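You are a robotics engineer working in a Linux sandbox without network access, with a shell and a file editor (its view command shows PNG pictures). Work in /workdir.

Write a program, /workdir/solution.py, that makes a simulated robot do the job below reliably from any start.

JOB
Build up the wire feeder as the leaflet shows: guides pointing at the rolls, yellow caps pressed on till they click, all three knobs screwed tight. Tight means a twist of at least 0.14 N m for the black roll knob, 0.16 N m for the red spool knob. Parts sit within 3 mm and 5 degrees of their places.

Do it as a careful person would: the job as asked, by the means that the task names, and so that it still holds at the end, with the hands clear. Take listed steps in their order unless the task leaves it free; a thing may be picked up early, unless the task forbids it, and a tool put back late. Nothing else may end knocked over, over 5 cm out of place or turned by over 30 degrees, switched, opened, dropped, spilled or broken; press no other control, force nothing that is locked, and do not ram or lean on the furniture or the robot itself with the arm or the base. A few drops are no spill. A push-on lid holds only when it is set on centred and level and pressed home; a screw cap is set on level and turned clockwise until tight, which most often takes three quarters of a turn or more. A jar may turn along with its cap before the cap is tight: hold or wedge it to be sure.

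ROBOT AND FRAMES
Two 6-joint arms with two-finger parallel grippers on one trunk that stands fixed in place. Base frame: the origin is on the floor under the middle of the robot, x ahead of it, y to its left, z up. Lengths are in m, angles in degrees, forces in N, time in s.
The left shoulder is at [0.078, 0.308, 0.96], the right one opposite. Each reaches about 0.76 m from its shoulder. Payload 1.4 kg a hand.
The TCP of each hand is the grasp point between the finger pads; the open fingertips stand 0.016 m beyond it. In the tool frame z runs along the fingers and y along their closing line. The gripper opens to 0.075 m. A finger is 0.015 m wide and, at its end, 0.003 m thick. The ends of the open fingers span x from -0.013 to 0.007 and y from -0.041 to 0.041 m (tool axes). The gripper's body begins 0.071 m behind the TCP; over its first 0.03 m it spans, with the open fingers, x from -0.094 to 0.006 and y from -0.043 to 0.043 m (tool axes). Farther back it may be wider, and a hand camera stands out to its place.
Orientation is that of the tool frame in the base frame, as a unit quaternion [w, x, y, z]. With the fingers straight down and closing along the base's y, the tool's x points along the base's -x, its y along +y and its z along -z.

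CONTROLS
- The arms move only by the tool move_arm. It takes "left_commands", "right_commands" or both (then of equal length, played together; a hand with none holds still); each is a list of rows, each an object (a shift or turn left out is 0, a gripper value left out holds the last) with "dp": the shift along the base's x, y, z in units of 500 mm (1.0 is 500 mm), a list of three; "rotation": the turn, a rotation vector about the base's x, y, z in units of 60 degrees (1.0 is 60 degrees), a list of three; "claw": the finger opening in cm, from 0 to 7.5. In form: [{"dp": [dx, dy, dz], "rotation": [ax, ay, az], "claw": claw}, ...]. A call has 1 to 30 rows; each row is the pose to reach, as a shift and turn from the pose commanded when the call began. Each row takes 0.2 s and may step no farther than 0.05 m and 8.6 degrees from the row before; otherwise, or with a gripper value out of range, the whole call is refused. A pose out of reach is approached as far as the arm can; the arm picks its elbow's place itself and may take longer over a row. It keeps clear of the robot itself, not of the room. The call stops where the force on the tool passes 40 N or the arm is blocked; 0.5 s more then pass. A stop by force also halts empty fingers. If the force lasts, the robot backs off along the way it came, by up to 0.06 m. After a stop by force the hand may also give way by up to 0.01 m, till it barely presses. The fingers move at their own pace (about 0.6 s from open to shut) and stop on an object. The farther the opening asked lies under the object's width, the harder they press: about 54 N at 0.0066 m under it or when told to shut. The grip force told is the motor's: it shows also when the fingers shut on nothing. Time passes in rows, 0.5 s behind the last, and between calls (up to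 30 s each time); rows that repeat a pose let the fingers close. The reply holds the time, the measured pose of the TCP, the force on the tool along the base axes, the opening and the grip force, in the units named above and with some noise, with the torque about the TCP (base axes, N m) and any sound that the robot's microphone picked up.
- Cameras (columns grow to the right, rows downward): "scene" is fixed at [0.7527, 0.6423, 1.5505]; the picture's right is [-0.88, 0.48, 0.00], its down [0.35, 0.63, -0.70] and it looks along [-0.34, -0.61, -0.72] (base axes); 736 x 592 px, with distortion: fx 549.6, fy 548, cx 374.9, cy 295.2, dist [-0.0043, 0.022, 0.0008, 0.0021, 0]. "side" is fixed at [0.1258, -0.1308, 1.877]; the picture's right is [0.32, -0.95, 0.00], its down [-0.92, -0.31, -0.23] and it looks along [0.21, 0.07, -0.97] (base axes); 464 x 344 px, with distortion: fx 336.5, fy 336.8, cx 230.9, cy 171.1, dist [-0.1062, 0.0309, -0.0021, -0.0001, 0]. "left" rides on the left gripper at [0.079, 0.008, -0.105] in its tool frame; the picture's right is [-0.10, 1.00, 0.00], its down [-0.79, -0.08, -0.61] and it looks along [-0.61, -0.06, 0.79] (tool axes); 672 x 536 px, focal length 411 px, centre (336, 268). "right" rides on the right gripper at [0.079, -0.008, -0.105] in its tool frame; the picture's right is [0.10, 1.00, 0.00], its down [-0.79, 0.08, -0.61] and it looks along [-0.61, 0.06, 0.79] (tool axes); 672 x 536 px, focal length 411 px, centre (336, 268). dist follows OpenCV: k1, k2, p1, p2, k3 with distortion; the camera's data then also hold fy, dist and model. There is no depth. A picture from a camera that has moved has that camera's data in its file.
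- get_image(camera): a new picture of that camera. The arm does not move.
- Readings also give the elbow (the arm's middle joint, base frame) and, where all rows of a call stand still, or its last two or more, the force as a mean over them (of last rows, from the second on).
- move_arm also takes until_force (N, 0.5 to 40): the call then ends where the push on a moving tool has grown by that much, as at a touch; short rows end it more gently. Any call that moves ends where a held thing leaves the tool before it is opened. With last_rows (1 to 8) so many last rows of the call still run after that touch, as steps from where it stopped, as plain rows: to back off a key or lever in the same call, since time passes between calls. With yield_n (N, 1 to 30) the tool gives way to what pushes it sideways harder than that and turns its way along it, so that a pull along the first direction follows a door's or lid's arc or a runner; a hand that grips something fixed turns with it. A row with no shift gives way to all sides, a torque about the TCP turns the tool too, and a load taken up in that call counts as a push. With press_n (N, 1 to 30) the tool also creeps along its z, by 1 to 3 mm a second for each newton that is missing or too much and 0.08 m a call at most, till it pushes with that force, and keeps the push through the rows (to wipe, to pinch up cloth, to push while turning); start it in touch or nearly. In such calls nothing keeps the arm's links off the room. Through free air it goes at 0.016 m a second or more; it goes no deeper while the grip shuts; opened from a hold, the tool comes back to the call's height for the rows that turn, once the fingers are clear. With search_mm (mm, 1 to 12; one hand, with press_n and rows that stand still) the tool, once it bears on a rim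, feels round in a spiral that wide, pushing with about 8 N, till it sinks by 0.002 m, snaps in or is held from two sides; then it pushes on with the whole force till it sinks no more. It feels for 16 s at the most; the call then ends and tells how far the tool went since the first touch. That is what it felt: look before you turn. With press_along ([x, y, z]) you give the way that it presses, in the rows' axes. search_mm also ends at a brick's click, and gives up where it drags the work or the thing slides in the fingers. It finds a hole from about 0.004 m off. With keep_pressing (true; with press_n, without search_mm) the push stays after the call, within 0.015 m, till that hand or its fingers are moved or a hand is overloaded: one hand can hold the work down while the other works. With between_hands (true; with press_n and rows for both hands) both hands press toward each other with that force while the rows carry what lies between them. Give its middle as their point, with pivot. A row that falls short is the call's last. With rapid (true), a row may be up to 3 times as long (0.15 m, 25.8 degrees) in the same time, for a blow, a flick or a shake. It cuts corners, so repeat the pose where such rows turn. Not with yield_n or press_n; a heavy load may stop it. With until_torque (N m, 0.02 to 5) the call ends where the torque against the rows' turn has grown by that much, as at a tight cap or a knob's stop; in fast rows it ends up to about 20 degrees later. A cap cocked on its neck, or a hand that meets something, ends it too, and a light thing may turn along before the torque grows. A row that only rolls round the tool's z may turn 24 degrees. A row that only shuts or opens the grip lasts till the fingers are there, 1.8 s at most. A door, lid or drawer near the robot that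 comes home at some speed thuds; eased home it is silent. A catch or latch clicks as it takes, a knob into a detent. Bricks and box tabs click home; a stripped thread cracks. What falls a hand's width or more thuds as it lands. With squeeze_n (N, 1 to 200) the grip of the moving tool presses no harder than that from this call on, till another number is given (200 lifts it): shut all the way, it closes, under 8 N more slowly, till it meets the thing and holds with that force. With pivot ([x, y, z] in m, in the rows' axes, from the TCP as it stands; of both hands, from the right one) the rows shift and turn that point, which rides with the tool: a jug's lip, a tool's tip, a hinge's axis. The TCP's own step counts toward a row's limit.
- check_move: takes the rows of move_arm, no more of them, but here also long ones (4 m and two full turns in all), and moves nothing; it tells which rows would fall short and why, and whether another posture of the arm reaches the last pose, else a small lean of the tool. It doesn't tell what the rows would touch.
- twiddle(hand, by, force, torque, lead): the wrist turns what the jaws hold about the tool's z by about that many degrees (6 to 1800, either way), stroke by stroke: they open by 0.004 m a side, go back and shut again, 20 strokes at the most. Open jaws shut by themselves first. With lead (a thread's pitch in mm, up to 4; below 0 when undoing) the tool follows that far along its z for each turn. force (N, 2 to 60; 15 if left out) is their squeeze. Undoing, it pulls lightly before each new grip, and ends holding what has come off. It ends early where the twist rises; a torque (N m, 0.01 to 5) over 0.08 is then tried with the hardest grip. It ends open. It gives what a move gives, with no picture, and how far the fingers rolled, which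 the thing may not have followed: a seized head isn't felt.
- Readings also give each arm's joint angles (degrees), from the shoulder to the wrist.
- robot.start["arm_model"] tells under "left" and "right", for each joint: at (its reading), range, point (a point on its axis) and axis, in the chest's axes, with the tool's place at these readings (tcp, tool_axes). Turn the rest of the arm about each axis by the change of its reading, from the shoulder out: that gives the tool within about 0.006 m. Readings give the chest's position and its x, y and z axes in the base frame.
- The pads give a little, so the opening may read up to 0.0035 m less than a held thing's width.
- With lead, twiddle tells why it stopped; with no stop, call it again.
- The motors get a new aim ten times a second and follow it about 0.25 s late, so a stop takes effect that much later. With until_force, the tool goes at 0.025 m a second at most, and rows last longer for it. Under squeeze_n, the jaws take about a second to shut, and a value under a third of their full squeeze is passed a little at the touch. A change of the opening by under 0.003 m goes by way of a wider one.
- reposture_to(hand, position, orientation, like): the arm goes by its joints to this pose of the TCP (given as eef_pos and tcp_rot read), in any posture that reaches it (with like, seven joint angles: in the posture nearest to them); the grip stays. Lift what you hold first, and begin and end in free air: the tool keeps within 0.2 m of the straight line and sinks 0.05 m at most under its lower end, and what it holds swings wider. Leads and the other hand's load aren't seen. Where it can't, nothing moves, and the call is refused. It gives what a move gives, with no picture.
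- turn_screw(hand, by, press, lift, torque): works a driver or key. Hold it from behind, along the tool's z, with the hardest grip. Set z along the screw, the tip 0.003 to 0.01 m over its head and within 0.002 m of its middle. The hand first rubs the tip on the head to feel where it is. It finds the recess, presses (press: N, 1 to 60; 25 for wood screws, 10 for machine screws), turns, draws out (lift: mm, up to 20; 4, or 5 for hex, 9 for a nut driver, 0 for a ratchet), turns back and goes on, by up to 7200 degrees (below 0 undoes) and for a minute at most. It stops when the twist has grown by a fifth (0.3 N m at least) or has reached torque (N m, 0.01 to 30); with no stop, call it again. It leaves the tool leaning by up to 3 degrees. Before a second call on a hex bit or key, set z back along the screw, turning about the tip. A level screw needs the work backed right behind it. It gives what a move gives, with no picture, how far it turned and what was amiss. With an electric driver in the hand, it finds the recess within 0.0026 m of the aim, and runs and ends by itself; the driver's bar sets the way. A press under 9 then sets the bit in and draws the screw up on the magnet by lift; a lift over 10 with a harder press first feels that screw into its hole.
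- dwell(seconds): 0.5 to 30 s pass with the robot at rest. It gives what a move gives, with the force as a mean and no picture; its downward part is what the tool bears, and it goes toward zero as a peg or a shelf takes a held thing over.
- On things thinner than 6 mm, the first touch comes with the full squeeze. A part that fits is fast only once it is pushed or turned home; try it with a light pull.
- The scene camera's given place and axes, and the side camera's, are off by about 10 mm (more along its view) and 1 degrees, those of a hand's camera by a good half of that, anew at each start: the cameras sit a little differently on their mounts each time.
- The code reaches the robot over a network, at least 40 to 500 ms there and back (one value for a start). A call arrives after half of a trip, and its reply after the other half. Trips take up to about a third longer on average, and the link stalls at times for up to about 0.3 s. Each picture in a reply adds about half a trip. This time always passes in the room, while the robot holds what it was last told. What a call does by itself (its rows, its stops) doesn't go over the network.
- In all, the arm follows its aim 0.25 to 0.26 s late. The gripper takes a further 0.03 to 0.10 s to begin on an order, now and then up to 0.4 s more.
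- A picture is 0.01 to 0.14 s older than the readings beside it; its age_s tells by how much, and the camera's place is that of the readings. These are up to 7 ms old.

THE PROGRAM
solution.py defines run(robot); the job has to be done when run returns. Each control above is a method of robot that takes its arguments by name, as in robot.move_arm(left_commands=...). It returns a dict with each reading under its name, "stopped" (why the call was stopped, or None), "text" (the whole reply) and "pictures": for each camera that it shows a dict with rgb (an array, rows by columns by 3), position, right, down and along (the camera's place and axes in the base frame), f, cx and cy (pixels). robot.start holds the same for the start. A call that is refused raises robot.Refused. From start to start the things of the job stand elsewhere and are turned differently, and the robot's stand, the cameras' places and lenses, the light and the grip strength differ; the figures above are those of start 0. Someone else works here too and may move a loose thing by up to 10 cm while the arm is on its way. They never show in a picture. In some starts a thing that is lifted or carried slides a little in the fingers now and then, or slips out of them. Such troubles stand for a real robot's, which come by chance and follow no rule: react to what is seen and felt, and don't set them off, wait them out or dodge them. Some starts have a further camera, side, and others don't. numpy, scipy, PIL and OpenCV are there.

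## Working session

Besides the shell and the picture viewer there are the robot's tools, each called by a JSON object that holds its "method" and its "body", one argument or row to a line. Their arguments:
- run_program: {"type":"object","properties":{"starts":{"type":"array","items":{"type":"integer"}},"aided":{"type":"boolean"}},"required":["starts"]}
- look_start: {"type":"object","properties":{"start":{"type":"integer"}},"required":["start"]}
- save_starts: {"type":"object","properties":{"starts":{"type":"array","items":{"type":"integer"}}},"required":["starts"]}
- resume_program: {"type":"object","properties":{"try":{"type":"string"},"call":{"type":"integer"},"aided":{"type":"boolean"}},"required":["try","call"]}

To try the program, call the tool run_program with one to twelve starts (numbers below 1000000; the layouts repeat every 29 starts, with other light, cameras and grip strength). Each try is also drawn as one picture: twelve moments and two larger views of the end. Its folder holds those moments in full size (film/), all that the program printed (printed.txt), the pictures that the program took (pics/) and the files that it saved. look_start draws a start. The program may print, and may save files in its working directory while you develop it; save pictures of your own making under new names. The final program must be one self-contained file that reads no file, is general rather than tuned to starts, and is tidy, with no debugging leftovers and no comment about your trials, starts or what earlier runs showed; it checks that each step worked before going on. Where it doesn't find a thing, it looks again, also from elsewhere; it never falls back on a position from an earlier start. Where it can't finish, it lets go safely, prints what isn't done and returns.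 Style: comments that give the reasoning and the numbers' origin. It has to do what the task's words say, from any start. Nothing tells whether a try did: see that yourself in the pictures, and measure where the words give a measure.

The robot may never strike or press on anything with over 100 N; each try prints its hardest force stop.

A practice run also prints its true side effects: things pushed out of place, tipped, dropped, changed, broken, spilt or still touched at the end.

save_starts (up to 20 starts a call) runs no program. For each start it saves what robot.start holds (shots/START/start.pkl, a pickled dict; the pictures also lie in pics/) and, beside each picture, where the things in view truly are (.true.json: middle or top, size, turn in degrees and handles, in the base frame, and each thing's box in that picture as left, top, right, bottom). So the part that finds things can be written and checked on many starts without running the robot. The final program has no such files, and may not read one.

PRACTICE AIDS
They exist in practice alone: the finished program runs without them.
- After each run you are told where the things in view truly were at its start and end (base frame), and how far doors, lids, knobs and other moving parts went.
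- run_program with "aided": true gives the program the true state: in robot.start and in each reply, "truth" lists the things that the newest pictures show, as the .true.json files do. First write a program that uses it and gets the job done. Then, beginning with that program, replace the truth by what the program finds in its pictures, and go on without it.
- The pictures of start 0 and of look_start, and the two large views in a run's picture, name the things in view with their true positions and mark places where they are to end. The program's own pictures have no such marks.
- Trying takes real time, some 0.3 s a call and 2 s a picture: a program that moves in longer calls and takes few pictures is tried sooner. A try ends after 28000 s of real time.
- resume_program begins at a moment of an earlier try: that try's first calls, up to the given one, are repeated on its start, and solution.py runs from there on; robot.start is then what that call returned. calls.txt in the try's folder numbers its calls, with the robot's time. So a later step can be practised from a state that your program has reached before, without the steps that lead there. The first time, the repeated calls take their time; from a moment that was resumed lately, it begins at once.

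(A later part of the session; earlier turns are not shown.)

```bash
cd /workdir/src; cat p5_arm.py
```

```text
# ------------------------------------------------------------------ calibration

class Calibration:
    """The plate's pose and each arm's errors, fitted to all views of the plate.

    The readings come from the motors. The true arm differs by a small fixed twist
    before each joint and at the tool (above all about the wrist's axes), and by
    backlash, which trails the way each motor is pulling.
    """

    UNMODELLED = spread(0.4, 0.4, 0.08, 0.08)

    def __init__(self):
        twists = np.tile(spread(1, 1, 0.15, 0.15), (7, 1))
        twists[0] = spread(15, 5, 0.5, 0.5)
        twists[range(6), np.add(AXES, 3)] = np.array([1, 1, 1, 3, 3, 3]) * DEG
        self.expected = np.r_[np.zeros(4), np.tile(np.r_[np.zeros(42), np.full(6, -0.1 * DEG)], 2)]
        self.spread = np.r_[np.ones(4), np.tile(np.r_[twists.ravel(), np.full(6, 0.06 * DEG)], 2)]
        self.x, self.views = self.expected.copy(), []
        self.of = {"left": slice(4, 52), "right": slice(52, 100)}
        self.unpack()

    def unpack(self):
        self.plate = pose(rz(self.x[3]), self.x[:3])
        self.twists = {side: [twist(x) for x in self.x[i][:42].reshape(7, 6)] for side, i in self.of.items()}
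        self.backlash = {side: self.x[i][42:] for side, i in self.of.items()}

    def frames(self, side, q):
        """The true frame before each joint, and last the tool's."""
        T, frames = shift(*BASE[side]), []
        for angle, axis, link, error in zip(q, AXES, LINKS, self.twists[side]):
            frames.append(T @ error)
            R = (rx, ry, rz)[axis](angle)
            T = frames[-1] @ pose(R, R @ link)
        return frames + [T @ pose(FINGERS_DOWN) @ self.twists[side][6]]

    def add(self, side, q, pull, plate_in_tool, information):
        A = adjoint(plate_in_tool)
        covariance = A @ np.linalg.inv(information + np.eye(6)) @ A.T + np.diag(self.UNMODELLED ** 2)
        self.views.append((side, q, pull, plate_in_tool, np.linalg.inv(covariance)))
        for sweep in range(4):
            H = np.diag(self.spread ** -2)
            g = H @ (np.r_[self.x[:4], self.expected[4:]] - self.x)
            for side in SIDES:
                # The task puts the fingertips within some millimetres of where they are read.
                frames = self.frames(side, np.zeros(6))
                J = np.zeros((3, len(self.x)))
                J[:, self.of[side]][:, :42] = np.hstack([adjoint(inv(frames[-1]) @ frame)[:3] for frame in frames])
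                H += J.T @ J / (3 * MM) ** 2
                g += J.T @ (inv(frames[-1]) @ fk(side, np.zeros(6)))[:3, 3] / (3 * MM) ** 2
            for side, q, pull, seen, weight in self.views:
                frames = self.frames(side, q + self.backlash[side] * pull)
                miss = untwist(inv(frames[-1]) @ self.plate @ inv(seen))
                by_twist = np.hstack([adjoint(inv(frames[-1]) @ frame) for frame in frames])
                J = np.zeros((6, len(self.x)))
                J[:, :4] = -adjoint(seen @ pose(rz(-self.x[3])))[:, [0, 1, 2, 5]]
                J[:, self.of[side]] = np.c_[by_twist, by_twist[:, 6 * np.arange(6) + AXES + 3] * pull]
                if sweep > 1:       # views that disagree with the rest count less
                    weight = weight / (1 + miss @ weight @ miss / 30)
                H += J.T @ weight @ J
                g += J.T @ weight @ miss
            self.x += np.linalg.solve(H, g)
            self.unpack()


# -------------------------------------------------------------------------- arm

OPEN = 75 * MM
SHOULDER = np.eye(6)[1]
STIFFNESS = np.array([80, 80, 80, 10, 10, 10])      # N m per radian of lead, from the force readings


class Setback(Exception):
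    """A step went wrong; the job takes stock and tries again."""


def camera_mount(side):
    """The pose of a hand's camera in the tool frame, as the task gives it but to more digits."""
    y = 1 if side == "left" else -1
    axes = np.array([(-0.0974 * y, 0.9952, 0), (-0.7871, -0.077 * y, -0.612), (-0.609, -0.0596 * y, 0.7909)]).T
    return pose(Rotation.from_matrix(axes).as_matrix(), (0.0792, 0.0077 * y, -0.10455 + 0.00085 * y))


def eased(steps, slowing=(0.6, 0.3, 0.1)):
    """Shares of a way, slowing at the end: an abrupt stop would overshoot."""
    shares = np.cumsum([1] * int(steps + 1 - sum(slowing)) + list(slowing))
    return shares / shares[-1]


def friction(q, way):
    """How far each command must lead to keep its joint moving that way.

    Measured as the lag at the end of slow moves. The shoulder's grows with the
    arm's reach, and lifting takes more than lowering.
    """
    reach = norm((chain("left", q)[1][4] - BASE["left"])[:2])
    return np.where(way > 0, [0.4, 0.55 + 2 * reach, 0.85, 0.85, 0.72, 0.9],
                    [-0.4, -0.3 - 3.8 * reach, -1.2, -0.85, -0.72, -0.9]) * DEG


class Arm:
    """One arm, steered joint by joint so that friction can be allowed for.

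    q is what the motors read and command what they were last told.
    load is the kind of part in the hand and held its pose in the tool frame.
    """

    def __init__(self, robot, side, calibration):
        self.robot, self.side, self.calibration = robot, side, calibration
        self.sounds = []
        self.read(robot.start)
        self.command, self.claw = self.q, self.opening
        self.load = self.held = self.width = None
        self.mount, self.outwards = camera_mount(side), np.sign(BASE[side][1])
        self.correction = np.eye(4)     # what a close view of the plate adds to the calibration
        self.parked = np.array([55 * self.outwards, -15, 10, -5, 0, 0]) * DEG

    def read(self, reply):
        w, x, y, z = reply[self.side + "_tcp_rot"]
        T = pose(Rotation.from_quat([x, y, z, w]).as_matrix(), reply[self.side + "_eef_pos"])
        q = np.delete(reply[self.side + "_joint angles"], 2) - (0, 0, 90, 90, 90, 0)
        q = q * DEG * ((-1, 1, 1, 1, 1, 1) if self.side == "left" else (1, 1, 1, 1, -1, -1))
        # The angles are rounded to 0.1 degree, the position to 0.1 mm: use both.
        model, weight = fk(self.side, q), 1 / np.r_[[1e-4] * 3, [1.5e-3] * 3, [5e-4] * 6]
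        miss = np.r_[T[:3, 3] - model[:3, 3], rotvec(T[:3, :3] @ model[:3, :3].T), np.zeros(6)]
        rows = np.vstack([jacobian(self.side, q), np.eye(6)]) * weight[:, None]
        self.q = q + np.linalg.lstsq(rows, miss * weight, rcond=None)[0]
        self.opening, self.reply = reply[self.side + "_gripper_width"], reply
        self.torque = reply[self.side + "_torque"][2]       # about the vertical, against a clockwise turn
        self.sounds.append(str(reply.get("heard", "")))

    @property
    def pull(self):
        return np.tanh((self.command - self.q) / (0.3 * DEG))

    @property
    def joints(self):
        """The readings less the backlash."""
        return self.q + self.calibration.backlash[self.side] * self.pull

    def tool_at(self, q):
        return self.correction @ self.calibration.frames(self.side, q)[-1]

    @property
    def tool(self):
        """Where the tool truly is."""
        return self.tool_at(self.joints)

    @property
    def part(self):
        return self.tool @ self.held

    def bearing(self, point):
        return np.arctan2(*(point - BASE[self.side])[1::-1])

    def nearest(self, T):
        """The joints that bring the tool truly nearest to T, and the reach to spare."""
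        q, spare = ik(self.side, T)
        for _ in range(3 if spare > -0.03 else 0):
            q, spare = ik(self.side, T @ inv(self.tool_at(q)) @ fk(self.side, q))
        return q, spare

    def solve(self, T, slack=2 * MM, margin=0.0):
        """The joints at which the tool truly is at T; None if out of reach."""
        q, spare = self.nearest(T)
        return q if spare > slack and (q > LOWER + margin).all() and (q < UPPER - margin).all() else None

    def towards(self, T):
        """The joints for T, or for a pose as near to it as the arm gets without a straight elbow."""
        q, spare = self.nearest(T)
        if spare < 2 * MM:
            q, _ = self.nearest(shift(*rz(q[0]) @ (spare - 2 * MM, 0, 0)) @ T)
        return np.clip(q, LOWER, UPPER)

    def send(self, commands, claw=None, **options):
        """Plays joint commands as rows, split where a step would be too long. False if stopped."""
        self.claw = self.claw if claw is None else float(np.clip(claw, 0, OPEN))
        steps, todo = [self.command], list(np.clip(commands, LOWER - DEG, UPPER + DEG))
        while todo:
            step = untwist(inv(fk(self.side, steps[-1])) @ fk(self.side, todo[0]))
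            if norm(step[:3]) > 0.049 or norm(step[3:]) > 8.4 * DEG:
                todo.insert(0, (steps[-1] + todo[0]) / 2)
            else:
                steps.append(todo.pop(0))
        for batch in np.array_split(steps[1:], (len(steps) + 28) // 30):
            start = fk(self.side, self.command)
            rows = [dict(dp=((T[:3, 3] - start[:3, 3]) / 0.5).tolist(), claw=self.claw * 100,
                         rotation=(rotvec(T[:3, :3] @ start[:3, :3].T) / (60 * DEG)).tolist())
                    for T in (fk(self.side, q) for q in batch)]
            self.read(self.robot.move_arm(**{self.side + "_commands": rows}, **options))
            self.command = batch[-1]
            if self.reply["stopped"] or "out of reach" in self.reply["text"]:
                self.rest()
                return False
        return True

    def rest(self):
        """Sets the command to the present pose outright; rows only ever shift it."""
        T = fk(self.side, self.q)
        x, y, z, w = Rotation.from_matrix(T[:3, :3]).as_quat()
        self.command = self.q
        with contextlib.suppress(self.robot.Refused):
            self.read(self.robot.reposture_to(hand=self.side, position=T[:3, 3].tolist(), orientation=[w, x, y, z]))

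    def pushing(self, q, force):
        """The leads with which the tool pushes straight down with that force."""
        return -jacobian(self.side, q)[2] * force / STIFFNESS

    def follow(self, path, claw=None, dwell=0, force=0, **options):
        """Moves the joints along a path, each command leading by the joint's friction."""
        last, commands = self.joints, []
        lead = np.clip(self.command - last, 0.6 * friction(last, -1), 0.6 * friction(last, 1))
        for q in path:
            lead = np.where(np.abs(q - last) > 0.02 * DEG, friction(q, q - last), lead)
            commands += [at + lead + self.pushing(q, force) for at in ([q] if commands else [last, q])]
            last = q
        return self.send(commands + commands[-1:] * dwell, claw, **options)

    def go(self, T, step=5 * MM, dwell=1, **options):
        """Moves the tool along a straight line, by `step` a row."""
        start = self.tool
        way = untwist(inv(start) @ T)
        shares = eased(max(norm(way[:3]), 0.1 * norm(way[3:])) / step)
        return self.follow([self.towards(start @ twist(way * s)) for s in shares], dwell=dwell, **options)

    def grip(self, claw, **options):
        self.send([self.joints], claw, **options)

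    def steps_to(self, frame, T):
        """The small joint steps that bring a frame on the tool to the place and heading of T.

        The base and elbow joints are left out: they stick and jump by millimetres.
        """
        now, J = self.tool @ frame, jacobian(self.side, self.joints)
        J[:3] += np.cross(J[3:].T, now[:3, 3] - self.tool[:3, 3]).T
        turn, steps = rotvec(T[:3, :3] @ now[:3, :3].T)[2], np.zeros(6)
        n = 4 if abs(turn) > 0.8 * DEG else 3
        rows, joints = [0, 1, 2, 5][:n], [1, 3, 4, 5][:n]
        steps[joints] = np.linalg.solve(J[np.ix_(rows, joints)], np.r_[T[:3, 3] - now[:3, 3], turn][:n])
        return np.clip(steps, -4 * DEG, 4 * DEG)

    @staticmethod
    def pulse(steps):
        """The lead that, held for one row, moves each wrist joint by its step (from the measured response)."""
        size = np.abs(steps[3:])
        lead = np.minimum(np.array([0.9, 1.3, 1.3]) * DEG + size / (0.42, 0.5, 0.45), 6 * DEG)
        return np.r_[0, 0, 0, np.sign(steps[3:]) * lead * (size > 0.04 * DEG)]

    def nudge(self, T):
        """Trims the tool's place by a few millimetres."""
        q, steps = self.joints, self.steps_to(np.eye(4), T)
        lead = friction(q, steps) * SHOULDER * (abs(steps[1]) > 0.2 * DEG)
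        self.send([q + lead, q + lead + self.pulse(steps)] + [q + steps + lead] * 3)

    def peck(self, T):
        """Lifts the held part a little, trims it over T and lets it down with 2 to 4 N.

        Only the shoulder lifts and lowers, so the trimmed wrist stays as it is.
        Over a hole the part goes on for about 6 mm below T.
        """
        q, steps = self.joints, self.steps_to(self.held, T)
        up, down = (friction(q, -1) - 1.3 * DEG) * SHOULDER, friction(q, 1) * SHOULDER
        lifted = q + steps * SHOULDER + up
        self.send([lifted, lifted, lifted + self.pulse(steps), q + steps + up]
                  + [q + steps + down + more * DEG * SHOULDER for more in (-0.8, 0.2, 0.6, 0.9, 0.9)])

    def press(self, force, shake=0.0, turn=0.0):
        """Pushes down with about that force while the wrist circles and rolls with these leads."""
        q = self.joints
        push = self.pushing(q, force)
        aim = q + push + friction(q, push) * (0, 1, 1, 0, 0, 0)
        phases = np.arange(12 if shake or turn else 0) * np.pi / 3
        wiggle = [np.array([0, 0, 0, shake * np.sin(a), shake * np.cos(a), turn * np.sin(a / 2)]) for a in phases]
        return self.send([aim] + [aim + lead for lead in wiggle] + [aim])

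    def look(self):
        """A picture from this hand's camera, with the camera's true pose."""
        pic = Picture(self.robot.get_image(camera=self.side)["pictures"][self.side])
        pic.T = self.tool @ self.mount
        pic.in_front = [(finger_shape(self.opening), inv(self.mount))]
        return pic

    def find_mount(self, pic):
        """Learns how the camera sits on the hand, from the outline of the open fingers."""
        fingers = finger_shape(self.opening)
        fits = [Fit(pic, fingers, shift(x * MM, y * MM, z * MM) @ inv(self.mount), spread(6, 6, 0.15, 0.15), (10, 6, 4, 2))
                for x, y, z in [(0, 0, 0), *itertools.product((-5, 0, 5), (-5, 5), (-8, 8))]]
        best = max(fits, key=lambda fit: fit.score)
        fit = Fit(pic, fingers, best.view, spread(4, 4, 0.5, 0.5), (2, 1.5, 1, 0.7))
        trace("fingers", self.side, fit.score)
        if fit.score > 0.6:
            self.mount = inv(fit.view)

    def sight_plate(self, pic):
        """Adds a view of the plate to the calibration; False if it is not seen."""
        guess = inv(pic.T) @ self.calibration.plate
        fit = Fit(pic, PLATE, guess, spread(5, 5, 1, 1), (6, 3, 1.5, 0.8))
        if fit.score < 0.7:
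            fit = find_plate(pic, self.calibration.plate[2, 3])
        if fit is None or fit.score < 0.6:
            return False
        fit = Fit(pic, PLATE, fit.view, spread(5, 5, 2, 2), (2, 1.2, 0.8, 0.7))
        self.calibration.add(self.side, self.q, self.pull, self.mount @ fit.view, fit.information)
        pic.T = self.calibration.plate @ inv(fit.view)
        return True

    def viewpoints(self, target, distances):
        """Postures, with their tool poses, from which the camera sees the target at these distances."""
        for turn, pitch, lean, distance in itertools.product((0, -35, 35, -70, 70), (-25, -5, 15, 30), (0, -20, 20), distances):
            R = rz(self.bearing(target) + turn * DEG) @ ry(-pitch * DEG) @ rx(lean * DEG) @ FINGERS_DOWN
            # The fingers fill the lower half of the picture, so aim with the upper one.
            T = pose(R, target - R @ apply(self.mount, distance * unit(np.array([0, -0.2, 1]))))
            q = self.solve(T, 10 * MM, 10 * DEG)
            if q is not None:
                yield q, T
```

```bash
cd /workdir/src; cat p6_plan.py
```

```text
# --------------------------------------------------------------------- planning

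FINGERTIP = np.array([5, 0, 16.4]) * MM       # the corner that is lowest when the hand leans back


@lru_cache(None)
def hand_points(side, opening_mm):
    """Points on the hand in the tool frame: the fingers as seen, the body and the camera with 3 to 4 mm to spare."""
    def grid(*ranges):
        return np.array(list(itertools.product(*(np.linspace(*numbers) for numbers in ranges))))

    z = np.r_[16.4:-30:-3, -30:-71:-8]
    back, thick = (np.interp(-z, (-16.4, 11.4, 43, 71), sizes) for sizes in ((-9, -30, -58, -82), (3, 7.6, 20.6, 30)))
    outline = ((0, 0), (0, 0.5), (0, 1), (0.25, 0.8), (0.5, 0.6), (0.75, 0.4), (1, 0.2), (0.5, 0))
    fingers = [np.c_[6.5 + a * (back - 6.5), sign * (opening_mm / 2 + b * thick), z] for a, b in outline for sign in (-1, 1)]
    body, motor = grid((-98, 10, 6), (-47, 47, 6), (-105, -67, 2)), grid((-128, 0, 5), (-50, 50, 5), (-205, -140, 2))
    camera = apply(camera_mount(side), grid((-13, 13, 4), (-13, 13, 4), (-33, 3, 4)) * MM)
    return np.vstack([np.vstack(fingers + [body, motor]) * MM, camera])


class Hold:
    """A grip on a part: the hand leant back by `pitch`, its lowest corner at `floor`, the part's axis 7 mm up the pads."""

    def __init__(self, heading, pitch, width, floor, x=0, y=0):
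        z = floor + 7.4 * np.cos(pitch * DEG) + 6.4 * abs(np.sin(pitch * DEG))
        self.T = pose(leaning(heading * DEG, pitch), np.array([x, y, z]) * MM) @ shift(z=-9 * MM)
        self.heading, self.pitch, self.width = heading * DEG, pitch, width * MM


@lru_cache(None)
def holds(kind):
    # The finer steps are where the camera nears the table and each degree adds 3 mm of reach.
    return [Hold(heading, pitch, *sizes) for pitch in (*range(-180, 180, 5), 48, 52, 54, 57)
            for headings, *sizes in kind.holds for heading in headings]


def upright(T):
    return tilt_of(T) < 15 * DEG


# A part goes HOME to its seat, ASIDE onto the table for another hold or hand, or is drawn NEARER.
# goal is its pose after the move. When it is drawn, hold is the pose of the tool that hooks it.
HOME, ASIDE, NEARER = range(3)
Move = namedtuple("Move", "cost way arm part hold goal")


class Bench:
    """What is known to stand where, and the ways in which the arms can handle it."""

    def __init__(self, calibration):
        self.calibration, self.leaflet = calibration, None
        self.loose, self.fitted = [], []
        self.random = np.random.default_rng(0)
        self.table_top = []     # places where parts have stood, so the table is known to reach there

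    @property
    def plate(self):
        return self.calibration.plate

    @property
    def table(self):
        return self.plate[2, 3] - PLATE_HEIGHT

    def seated(self, seat, height=None):
        return self.plate @ pose(rz(seat.turn * DEG), np.r_[seat.xy, seat.foot if height is None else height] * MM)

    def fixed(self):
        """(shape, pose) of all but the loose parts."""
        things = [(PLATE, self.plate)] + [(seat.kind.shape, self.seated(seat)) for seat in self.fitted]
        return things + ([] if self.leaflet is None else [(LEAFLET, self.plate @ self.leaflet)])

    def room(self, points, but=None, table=True):
        """How far these points stay from everything, up to 30 mm."""
        least = min(0.03, points[:, 2].min() - self.table) if table else 0.03
        for shape, T in self.fixed() + [(part.kind.shape, part.T) for part in self.loose if part is not but]:
            near = points[norm(points - T[:3, 3]) < norm(shape.corners).max() + 0.03]
            if len(near):
                least = min(least, shape.distance(apply(inv(T), near)).min())
        return least

    def hand_room(self, arm, T, opening, but=None):
        """Room round the hand. The fingertips work close above flat faces, so they count as 5 mm higher."""
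        points = hand_points(arm.side, round(opening / MM))
        return self.room(apply(T, points) + np.outer(points[:, 2] > 0, (0, 0, 5 * MM)), but)

    def part_room(self, part, T):
        return self.room(apply(T, part.kind.shape.points[::4]), part, table=False)

    def effort(self, arm, T, width, but=None):
        """How awkward a pose is for an arm: stretched, twisted or cramped. Infinite if it can't be had."""
        q, spare = arm.nearest(T)
        if spare < 3 * MM or (q < LOWER + 2 * DEG).any() or (q > UPPER - 2 * DEG).any():
            return np.inf
        room = min(self.hand_room(arm, T, min(OPEN, width + gap), but) for gap in (0, 10 * MM))
        if room < 1.5 * MM:
            return np.inf
        return 3 * np.exp(-spare / 0.015) + 3 * np.exp(-room / (3 * MM)) + 0.25 * q[5] ** 2 + q[4] ** 2

    def ways_to_take(self, arm, part):
        """(effort, hold) for every way in which the arm can take the part: from above, closing level."""
        ways = [(self.effort(arm, part.T @ hold.T, hold.width, part), hold) for hold in holds(part.kind)
                if part.T[2] @ hold.T[:, 2] < -0.4 and abs(part.T[2] @ hold.T[:, 1]) < 0.2
                and (hold.pitch >= 0 or not upright(part.T))]
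        return [way for way in ways if way[0] < np.inf]

    def ways_home(self, arms, seat):
        """For every arm and hold that can fit the part, the move with the easiest heading."""
        # The hand must get there from above, and with a knob it must be able to turn on clockwise.
        also = [shift(z=(seat.top - seat.foot + 8) * MM)]
        also += [shift(z=(seat.mouth - seat.foot) * MM) @ spin(-30 * DEG)] * (seat.kind in KNOBS)
        known, moves = {}, {}
        for arm, hold in itertools.product(arms, (hold for hold in holds(seat.kind) if 0 <= hold.pitch <= 50)):
            for turn in range(0, 360, seat.any_turn):
                goal = self.seated(seat) @ spin(turn * DEG)
                key = arm, *np.round((goal @ hold.T).ravel(), 4)
                if key not in known:
                    known[key] = self.effort(arm, goal @ hold.T, hold.width)
                    if known[key] < np.inf:
                        known[key] = max(known[key], *(self.effort(arm, goal @ T @ hold.T, hold.width) for T in also))
                # The more the hand leans, the worse its camera judges the part's place.
                cost = known[key] + (hold.pitch / 26) ** 2
                if cost < (moves[arm, hold].cost if (arm, hold) in moves else np.inf):
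                    moves[arm, hold] = Move(cost, HOME, arm, None, hold, goal)
        return moves

    def plan(self, arms, kind, ways_home, whim):
        """The best next move for a part of this kind. `whim` blurs the costs, so that what failed is varied."""
        parts = [part for part in self.loose if part.kind is kind]
        takes = [Move(effort + whim * self.random.random(), ASIDE, arm, part, hold, None)
                 for part in parts for arm in arms for effort, hold in self.ways_to_take(arm, part)]
        moves = [home._replace(cost=take.cost + home.cost, part=take.part)
                 for take in takes if (home := ways_home.get((take.arm, take.hold)))]
        # Handling a part twice is reckoned as costly as fitting it with the hand leant by 40 degrees.
        worth = min((move.cost for move in moves), default=np.inf) - min(home.cost for home in ways_home.values())
        takes = [take._replace(cost=take.cost + 2.4) for take in takes if take.cost + 2.6 < worth]
        moves += self.ways_aside(sorted(takes, key=lambda take: take.cost)[:40], ways_home)
        if not moves:
            moves = [move for part in parts for arm in arms for move in self.ways_nearer(arm, part, whim)]
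        return min(moves, key=lambda move: move.cost, default=None)

    def ways_aside(self, takes, ways_home):
        """A sample of the ways to set a part down: as upright as can be, and handy for an arm that can fit it."""
        outline = cv2.convexHull(np.float32(np.vstack([apply(self.plate, PLATE.corners), *self.table_top])[:, :2]))
        moves = []
        for n in range(4000 if takes else 0):
            take = takes[n % len(takes)]
            arm, part, hold = take.arm, take.part, take.hold
            spot = np.r_[self.random.uniform(outline.min((0, 1)), outline.max((0, 1))), self.table]
            if cv2.pointPolygonTest(outline, spot[:2].tolist(), False) < 0:
                continue
            # The backs of the fingers limit the lean one way, the camera the other.
            R = leaning(arm.bearing(spot) + self.random.normal(0, 55 * DEG), np.clip(hold.pitch, -35, 65))
            R = R @ ry(-self.random.choice((0, 5, 10, 15, 20)) * DEG) if hold.pitch > 50 and not upright(part.T) else R
            goal = set_on(part.kind, R @ hold.T[:3, :3].T, spot)
            room = self.part_room(part, goal)
            cost = self.effort(arm, goal @ hold.T, hold.width, part) if room > 0.012 else np.inf
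            if cost < np.inf:
                cost += norm(spot - part.middle) + tilt_of(goal) / (20 * DEG) + (0.03 - room) / 0.03
                moves.append(take._replace(cost=take.cost + cost + self.cost_from(part, goal, ways_home), goal=goal))
        return moves

    def cost_from(self, part, place, ways_home):
        """The cost of fitting a part from a place; where no hold allows that, a guess that guides it nearer."""
        def guess(home):
            skew = wrap(yaw_of(place) + home.hold.heading - home.arm.bearing(place[:3, 3]))
            reach = 0.485 + 0.004 * home.hold.pitch * np.cos(skew)      # at table height, from the kinematics
            return home.cost + 0.5 * skew ** 2 + max(0, norm((place[:3, 3] - BASE[home.arm.side])[:2]) - reach) / 0.02

        likely = sorted(ways_home.values(), key=guess)[:3]
        return min(guess(likely[0]) + 5, *(home.cost + self.effort(home.arm, place @ home.hold.T, home.hold.width, part)
                                           for home in likely))

    def ways_nearer(self, arm, part, whim):
        """Ways to rake in a part that no hold reaches.

        Rolled so that its camera clears the table, the hand can lean much farther. Its shut
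        fingertips hook behind the part's top or, failing that, into the hollow in its middle.
        """
        corners = apply(part.T, part.kind.shape.corners) - part.middle
        top = corners[corners[:, 2] > corners[:, 2].max() - 4 * MM]
        for turn in (0, -20, 20):
            heading = arm.bearing(part.middle) + turn * DEG
            out = rz(heading)[:, 0]
            free = list(itertools.takewhile(lambda way: self.part_room(part, shift(*-way * out) @ part.T) > 6 * MM,
                                            np.arange(20, 81, 10) * MM))
            hooks = [(0, (top @ out).max() + 7 * MM)] + [(2, hollow * MM) for hollow in HOLLOWS.get(part.kind, ())]
            for (cost, beyond), pitch, roll in itertools.product(hooks, range(25, 74, 3), (0, -45, 45, -65, 65, -90, 90)):
                R = leaning(heading, pitch) @ rz(roll * DEG)
                T = pose(R, part.middle + beyond * out + (0, 0, top[:, 2].max() - 4 * MM) - R @ FINGERTIP)
                cost += self.effort(arm, T, 0, part) + pitch / 10 + whim * self.random.random()
                for way in free[::-1] if cost < np.inf else ():
                    if all(self.effort(arm, shift(*-s * out) @ T, 0, part) < np.inf for s in free if s <= way):
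                        yield Move(cost - way / 0.02, NEARER, arm, part, T, shift(*-way * out) @ part.T)
                        break

    def route(self, arm, goal, opening):
        """Joint postures that lead to the goal: as directly as is safe, else up, in, across and down."""
        points = hand_points(arm.side, round(opening / MM))[::3]
        if arm.load:
            corners = arm.load.shape.corners
            points = np.vstack([points, apply(arm.held, np.vstack([corners, corners * (0.5, 0.5, 1), (0, 0, 0)]))])
        ends = [arm.tool, arm.tool_at(goal)]
        end_room = [self.room(apply(T, points)) for T in ends]
        best = -np.inf, None
        for level, back in ((0, 0), (0.03, 0), (0.07, 0), (0.11, 0), (0.14, 0), (0.14, 0.05), (0.16, 0.12), (0.2, 0.2)):
            legs = []
            for q, T in zip((arm.joints, goal), ends):
                rise = max(0, self.table + level - apply(T, points)[:, 2].min())
                inwards = rz(q[0]) @ (-np.clip(norm((T[:3, 3] - BASE[arm.side])[:2]) - 0.35, 0, back), 0, 0)
                steps = [(0, 0, z) for z in np.linspace(0, rise, int(np.ceil(rise / 0.03)) + 1)[1:]]
                steps += [inwards + (0, 0, rise)] if inwards.any() else []
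                legs.append([q] + [arm.towards(shift(*step) @ T) for step in steps])
            path, margin = legs[0] + legs[1][::-1], np.inf
            for a, b in zip(path, path[1:]):
                for q in np.linspace(a, b, int(np.abs(b - a).max() / (2 * DEG)) + 2)[1:]:
                    # Keep 20 mm off everything, and less only as the way nears its ends.
                    T = arm.tool_at(q)
                    wanted = min(0.02, *(room - 2 * MM + 0.5 * norm((T - end)[:2, 3]) for room, end in zip(end_room, ends)))
                    margin = min(margin, self.room(apply(T, points)) - wanted)
            if margin > 0:
                return path
            best = max(best, (margin, path), key=lambda way: way[0])
        trace("tight route", best[0] / MM)
        return best[1]
```

```bash
cd /workdir/src; sed -n 1,330p p7_job.py
```

```text
# -------------------------------------------------------------------------- job

TURNING_GAP = 13 * MM       # how much wider than a knob the fingers open to go back round it
THREAD_TURNS = 6            # 7.5 mm of M8 thread on the studs, 9 mm of M10 on the spindle
TIGHT = 0.55                # N m as read: the job's 0.14 or 0.16, plus up to 0.3 of joint friction, plus margin


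class Job:
    def __init__(self, robot):
        self.robot, self.calibration = robot, Calibration()
        self.arms = [Arm(robot, side, self.calibration) for side in SIDES]
        self.workers = []       # the arms that could be calibrated
        self.bench = Bench(self.calibration)
        self.random = self.bench.random

    # ---- moving

    def travel(self, arm, goal, claw=None):
        """Takes the arm to a posture by a clear way, with the other arm out of it."""
        if goal is not arm.parked:
            for other in self.arms:
                if other is not arm:
                    self.park(other)
        path = np.array(self.bench.route(arm, goal, max(arm.opening, claw or 0)))
        # Rows of 7 degrees or 45 mm with an empty hand, of 5 degrees or 30 mm with a part.
        places = np.array([fk(arm.side, q)[:3, 3] for q in path])
        rows = np.maximum(np.abs(np.diff(path, axis=0)).max(1) / (7 * DEG), norm(np.diff(places, axis=0)) / 0.045)
        rows = np.r_[0, np.cumsum(rows * (1.45 if arm.load else 1) + 1e-6)]
        # Near the table brake for longer: the stretched arm would swing 20 mm past its goal.
        low = places[-1, 2] < self.bench.table + 0.13
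        at = (eased(rows[-1], 0.72 ** np.arange(1, 10)) if low else eased(rows[-1])) * rows[-1]
        if not arm.follow(np.array([np.interp(at, rows, joint) for joint in path.T]).T, claw, dwell=1 if low else 2):
            raise Setback("the arm was stopped on its way")
        if arm.load:
            self.check_grip(arm)

    def park(self, arm):
        if np.abs(arm.q - arm.parked).max() > 5 * DEG:
            self.travel(arm, arm.parked, OPEN)

    def settle(self, arm, T, tolerance):
        for _ in range(3):
            miss = untwist(inv(T) @ arm.tool)
            trace("settle", miss * U)
            if norm(miss[:3]) < tolerance and norm(miss[3:]) < 3 * DEG:
                return
            if norm(miss[:3]) < 7 * MM and norm(miss[3:]) < 3 * DEG:
                arm.nudge(T)
            else:
                arm.go(T)

    # ---- looking

    def sweep(self, arm):
        """Postures, high and close to the shoulder, from which the camera covers all that the arm can reach."""
        near, far = (0, 5, -10, 0, 0), (15, -5, -32, 0, 0)
        return [np.r_[swing * arm.outwards, rest] * DEG
                for swing, rest in ((35, near), (-35, near), (-50, far), (-20, far), (10, far), (40, far))]

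    def find_feeder(self):
        """Finds the plate and the leaflet roughly, from the fixed cameras or else from the hands'."""
        def pictures():
            for camera in sorted(set(self.robot.start["pictures"]) - set(SIDES)):
                yield Picture(self.robot.get_image(camera=camera)["pictures"][camera])
            for arm in self.arms:
                for q in self.sweep(arm):
                    self.travel(arm, q)
                    yield arm.look()

        found = False
        for pic in pictures():
            fit = find_plate(pic, 0.78)     # a workbench's usual height, plus the plate
            if fit is None or fit.score < 0.6:
                continue
            T, found = pic.T @ fit.view, True
            self.calibration.x[:4] = *T[:3, 3], yaw_of(T)
            self.calibration.unpack()
            pic.T = self.bench.plate @ inv(fit.view)
            leaflet = find_leaflet(pic, self.bench.plate)
            trace("plate", fit.score, T[:3, 3], "leaflet", leaflet.score, leaflet.count)
            if leaflet.score > 0.8 and leaflet.count > 80:
                self.bench.leaflet = inv(fit.view) @ leaflet.view
                break
        return found

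    def calibrate(self, arm):
        """Looks at the plate from six postures that differ as much as the arm allows."""
        plate = self.bench.plate
        target, postures = apply(plate, (0.02, 0, 0)), []
        for distances in ((0.26, 0.34), (0.42, 0.5)):
            if len(postures) < 12:
                postures += [q for q, T in arm.viewpoints(target, distances)
                             if T[2, 3] > target[2] + 0.11 and apply(inv(plate), T[:3, 3])[1] < 0]
        chosen = [arm.q]
        for _ in range(min(6, len(postures))):
            chosen.append(max(postures, key=lambda q: norm((np.array(chosen) - q) * (1, 1, 1, 1, 1, 0.6)).min()))
        views = []
        for q in sorted(chosen[1:], key=lambda q: q[5]):
            self.travel(arm, q)
            pic = arm.look()
            if arm.sight_plate(pic):
                views.append((pic, inv(self.bench.plate) @ pic.T))
        for pic, camera in views:
            pic.T = self.bench.plate @ camera
            self.take_stock(pic)
        trace("calibrated", arm.side, len(views), self.calibration.x[:4] * U[:4])
        return len(views) >= 3

    def take_stock(self, pic, lost=None, expected=None):
        """Brings the list of loose parts up to date. A `lost` kind is also sought tipped over and on the plate."""
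        bench = self.bench
        plate, *others = [(shape, inv(pic.T) @ T) for shape, T in bench.fixed()]
        hand = pic.in_front[:1]

        def over_plate(place):
            return (np.abs(apply(inv(bench.plate), place)[:2]) < (0.17, 0.08)).all()

        def on_table(place):
            return min(norm((place - base)[:2]) for base in BASE.values()) < 0.85 and not over_plate(place)

        pic.in_front = hand + others + [plate]
        seen = spot_parts(pic, KINDS, bench.table, on_table)
        if lost:
            seen += spot_parts(pic, [lost], bench.table, on_table, tipped=True)
        if expected:
            pic.in_front = hand
            fit = match_part(pic, expected.kind, [inv(pic.T) @ expected.T], 8 * MM, spread(4, 2, 0.5, 10), True)
            tracked = Sighting(judge(pic, expected.kind, fit), expected.kind, pic.T @ fit.view, norm(fit.view[:3, 3]))
            if not any(part.score > 0.5 and norm(part.middle - tracked.middle) < 0.01 for part in seen):
                trace("tracked", tracked.score, fit.score)
                seen.append(tracked)
            pic.in_front = hand + others + [plate]
        hidden = pic.silhouette(pic.in_front)

        def gone(part):
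            outline = pic.silhouette([(part.kind.shape, inv(pic.T) @ part.T)]) > hidden
            return outline.sum() > 150 and (pic.colours[outline] == TABLE).mean() > 0.9

        bench.loose = [part for part in bench.loose if not gone(part)]
        for part in sorted((part for part in seen if part.score > 0.5), key=lambda part: part.score):
            # Two parts can't share a place: the nearer, or else the clearer, view of it counts.
            same = [old for old in bench.loose if norm(old.middle - part.middle) < max(old.kind.radius, part.kind.radius) + 5 * MM]
            if all(part.range < max(old.range + 0.03, 0.25) for old in same):
                bench.loose = [old for old in bench.loose if old not in same] + [part]
                bench.table_top.append(part.T[:3, 3])
                trace("seen", part)
        return [part for part in seen if part in bench.loose]

    def survey(self, arm):
        for q in self.sweep(arm):
            self.travel(arm, q, OPEN)
            yield arm, arm.look()

    def views_of(self, target, count):
        """Pictures of a place, from close by and steeply above as far as can be, each from another side."""
        views = [(arm, q, (T @ arm.mount)[:3, 3]) for arm in self.workers for q, T in arm.viewpoints(target, (0.22, 0.3, 0.4))
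                 if self.bench.hand_room(arm, T, OPEN) > 0.029]
        used = []
        for _ in range(count if views else 0):
            arm, q, eye = min(views, key=lambda view: (
                norm(view[2] - target) + norm((view[2] - target)[:2]) / 2 + 0.05 * self.random.random()
                + 0.05 * norm(view[1] - view[0].q) + sum(max(0, 0.15 - norm(view[2] - eye)) for eye in used)))
            used.append(eye)
            self.travel(arm, q, OPEN)
            yield arm, arm.look()

    def on_seat(self, arm, pic, seat):
        """The part that this picture shows on its seat or stuck above it, if any."""
        kind = seat.kind
        self.align(arm, pic)
        home = inv(pic.T) @ self.bench.seated(seat)
        fit = max((Fit(pic, kind.shape, home @ shift(z=z * MM) @ spin(turn * DEG), spread(0.4, 2, 0.7, 5))
                   for z in np.arange(0, seat.mouth - seat.foot + 2, 2.5)
                   for turn in range(0, kind.period, min(seat.any_turn, 180))), key=lambda fit: fit.score)
        inside = pic.silhouette([(kind.shape, fit.view)]) > pic.silhouette(pic.in_front[:1])
        score = fit.score * min(1, (pic.colours[inside] == kind.colour).sum() / (0.6 * inside.sum() + 1))
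        trace("on seat", score, fit.count, untwist(inv(home) @ fit.view) * U)
        return Sighting(score, kind, pic.T @ fit.view, norm(fit.view[:3, 3])) if score > 0.5 else None

    def is_placed(self, part, seat):
        """Whether a part sits as the job asks, with some margin. A knob need only stand on its thread."""
        miss = untwist(inv(self.bench.seated(seat)) @ part.T)
        turned = seat.any_turn >= 180 and abs(wrap(miss[5], seat.any_turn * DEG)) > 10 * DEG
        return seat.kind in KNOBS or (miss[2] < 2.5 * MM and not turned)

    def search(self, seat, last_seen):
        """Looks for a part that has gone astray. True if it turns out to be in its place."""
        bench, kind = self.bench, seat.kind
        needed = sum(other.kind is kind for other in SEATS[len(bench.fitted):])
        for arm, pic in self.views_of(apply(bench.seated(seat), kind.middle), 2):
            part = self.on_seat(arm, pic, seat)
            if part and self.is_placed(part, seat):
                return True
            self.take_stock(pic, kind)
            if part:
                bench.loose = [other for other in bench.loose if norm(other.middle - part.middle) > 0.02] + [part]
        views = itertools.chain(self.views_of(last_seen, 2), *map(self.survey, self.workers))
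        while sum(part.kind is kind for part in bench.loose) < needed and (view := next(views, None)):
            self.take_stock(view[1], kind)
        return False

    def check_load(self, arm):
        """Measures how the part sits in the hand and, where the plate shows, where the hand is."""
        pic, kind = arm.look(), arm.load
        guess = inv(arm.mount) @ arm.held
        fit = match_part(pic, kind, [guess], 2 * MM, spread(1.5, 1.5, 0.7, 2))
        if fit.score < 0.6:
            # It may have slid or swivelled between the pads.
            swivels = [shift(z=9 * MM) @ pose(ry(a * DEG)) @ shift(z=-9 * MM) for a in range(-30, 31, 6)]
            wider = match_part(pic, kind, [inv(arm.mount) @ S @ arm.held for S in swivels], 10 * MM, spread(5, 5, 4, 4))
            fit = max(fit, wider, key=lambda fit: fit.score)
        trace("held", fit.score, untwist(inv(guess) @ fit.view) * U)
        if fit.score < 0.45:
            raise Setback("the part is not seen in the hand")
        arm.held = arm.mount @ fit.view
        pic.in_front.append((kind.shape, fit.view))
        self.align(arm, pic)

    def align(self, arm, pic):
        """Corrects the hand's pose by the plate as this picture shows it."""
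        pic.in_front += [(shape, inv(pic.T) @ T) for shape, T in self.bench.fixed()[1:]]
        fit = Fit(pic, PLATE, inv(pic.T) @ self.bench.plate, spread(1.5, 1.5, 0.2, 0.2), (5, 3, 1.5, 0.8))
        trace("align", fit.score, fit.count, (self.bench.plate @ inv(fit.view) @ inv(arm.mount) - arm.tool)[:3, 3] / MM)
        if fit.score > 0.6 and fit.count > 60:
            arm.correction = self.bench.plate @ inv(pic.T @ fit.view) @ arm.correction
            pic.T = self.bench.plate @ inv(fit.view)

    # ---- handling

    def widest_opening(self, arm, T, width, but=None):
        """The opening that leaves the fingers most room on both of their sides."""
        gaps = [gap for gap in np.arange(8, 2, -1) * MM if width + 2 * gap <= OPEN + MM]
        return width + 2 * max(gaps, key=lambda gap: min(gap, self.bench.hand_room(arm, T, width + 2 * gap, but) + MM))

    def look_closely(self, arm, part):
        """The part as seen from the hand just above it; None if it is gone or lies otherwise."""
        kind = part.kind
        astray = not upright(part.T) or part.T[2, 3] > self.bench.table + 0.02
        for new in self.take_stock(arm.look(), kind if astray else None, part):
            if new.kind is kind and norm(new.middle - part.middle) < 15 * MM:
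                turn = yaw_of(inv(part.T) @ new.T)
                new.T = new.T @ spin(wrap(turn, kind.period * DEG) - turn)
                trace("close", new.score, untwist(inv(part.T) @ new.T) * U)
                return new if norm(untwist(inv(part.T) @ new.T)[3:]) < 15 * DEG else None
        self.bench.loose = [other for other in self.bench.loose if other is not part]
        return None

    def pick(self, arm, part, hold):
        """Takes a part up. False if a look from close by calls for another plan."""
        kind, T = part.kind, part.T @ hold.T
        rise = apply(part.T, kind.shape.corners)[:, 2].max() + 12 * MM - apply(T, FINGERTIP)[2]
        self.travel(arm, arm.towards(shift(z=rise) @ T), self.widest_opening(arm, T, hold.width, part))
        part = self.look_closely(arm, part)
        if part is None:
            return False
        T = part.T @ hold.T
        if arm.solve(T, 0) is None or self.bench.hand_room(arm, T, arm.opening, part) < 0:
            return False
        self.settle(arm, arm.tool_at(arm.towards(shift(z=arm.tool[2, 3] - T[2, 3]) @ T)), 2.5 * MM)
        arm.go(T)
        self.settle(arm, T, 2.5 * MM)
        arm.grip(0, squeeze_n=200)
        trace("shut", arm.opening / MM, hold.width / MM, untwist(inv(T) @ arm.tool) * U)
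        self.bench.loose.remove(part)
        self.check_width(arm, hold)
        # The jaws centre the part and square it to themselves.
        x, _, z, _, swivel, _ = untwist(inv(arm.tool) @ T)
        arm.load, arm.held, arm.width = kind, twist([x, 0, z, 0, swivel, 0]) @ inv(hold.T), arm.opening
        self.lift(arm)
        return True

    def lift(self, arm):
        """Draws the held part straight up off the table, or off any pin that it may be on."""
        def caught(rise):
            return PLATE.distance(apply(inv(self.bench.plate) @ shift(z=rise) @ arm.part, foot)).min() < 8 * MM

        foot = np.array([(0, 0, 0)] + [(x, 0, 0) for x in (-0.02, 0.02) if arm.load is LEVER])
        T = shift(z=next(rise for rise in itertools.count(15 * MM, 5 * MM) if not caught(rise))) @ arm.tool
        for _ in range(2):
            arm.go(T)
            self.check_grip(arm)
            if arm.tool[2, 3] > T[2, 3] - 9 * MM:
                return
        raise Setback("the part does not come up")

    @staticmethod
    def check_width(arm, hold):
        # The pads give, so the opening reads up to 3.5 mm under the part's width.
        if not -5.5 * MM < arm.opening - hold.width < 2.5 * MM:
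            raise Setback("the fingers did not close on the part")

    @staticmethod
    def check_grip(arm):
        if arm.opening < arm.width - 5 * MM:
            raise Setback("the part has left the fingers")

    def let_go(self, arm):
        """Opens the fingers and draws them up clear of the part."""
        rise = arm.load.height if arm.load else 0.025
        arm.send([arm.joints])
        arm.grip(self.widest_opening(arm, arm.tool, min(arm.opening + MM, 65 * MM)))
        arm.load = None
        arm.go(shift(z=rise + 5 * MM) @ arm.tool, dwell=2)

    def set_down(self, arm, goal):
        self.travel(arm, arm.towards(shift(z=15 * MM) @ goal @ inv(arm.held)))
        arm.go(shift(z=-4 * MM) @ goal @ inv(arm.held), 3 * MM)
        kind = arm.load
        self.let_go(arm)
        self.bench.loose.append(Sighting(0.5, kind, goal, 1.0))
        self.look_closely(arm, self.bench.loose[-1])

    def rake(self, move):
        """Hooks the shut fingertips over an edge of the part and draws it nearer."""
        arm, way = move.arm, (move.goal - move.part.T)[:3, 3]
        self.travel(arm, arm.towards(shift(z=25 * MM) @ move.hold), 0)
        part = self.look_closely(arm, move.part)
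        if part is None:
            return
        T = shift(*(part.middle - move.part.middle)) @ move.hold
        self.settle(arm, arm.tool_at(arm.towards(shift(z=14 * MM) @ T)), 2.5 * MM)
        arm.go(T, 4 * MM)
        trace("hooked", (arm.tool - T)[:3, 3] / MM)
        # The first 15 mm take up the slack and the arm's give. 4 N keep the fingertips from riding over the edge.
        pull = way + 15 * MM * unit(way)
        arm.follow([arm.towards(shift(*pull * share) @ T) for share in eased(norm(pull) / (6 * MM))], force=4)
        trace("raked", (arm.tool - T)[:3, 3] / MM, pull / MM)
        arm.send([arm.joints])
```

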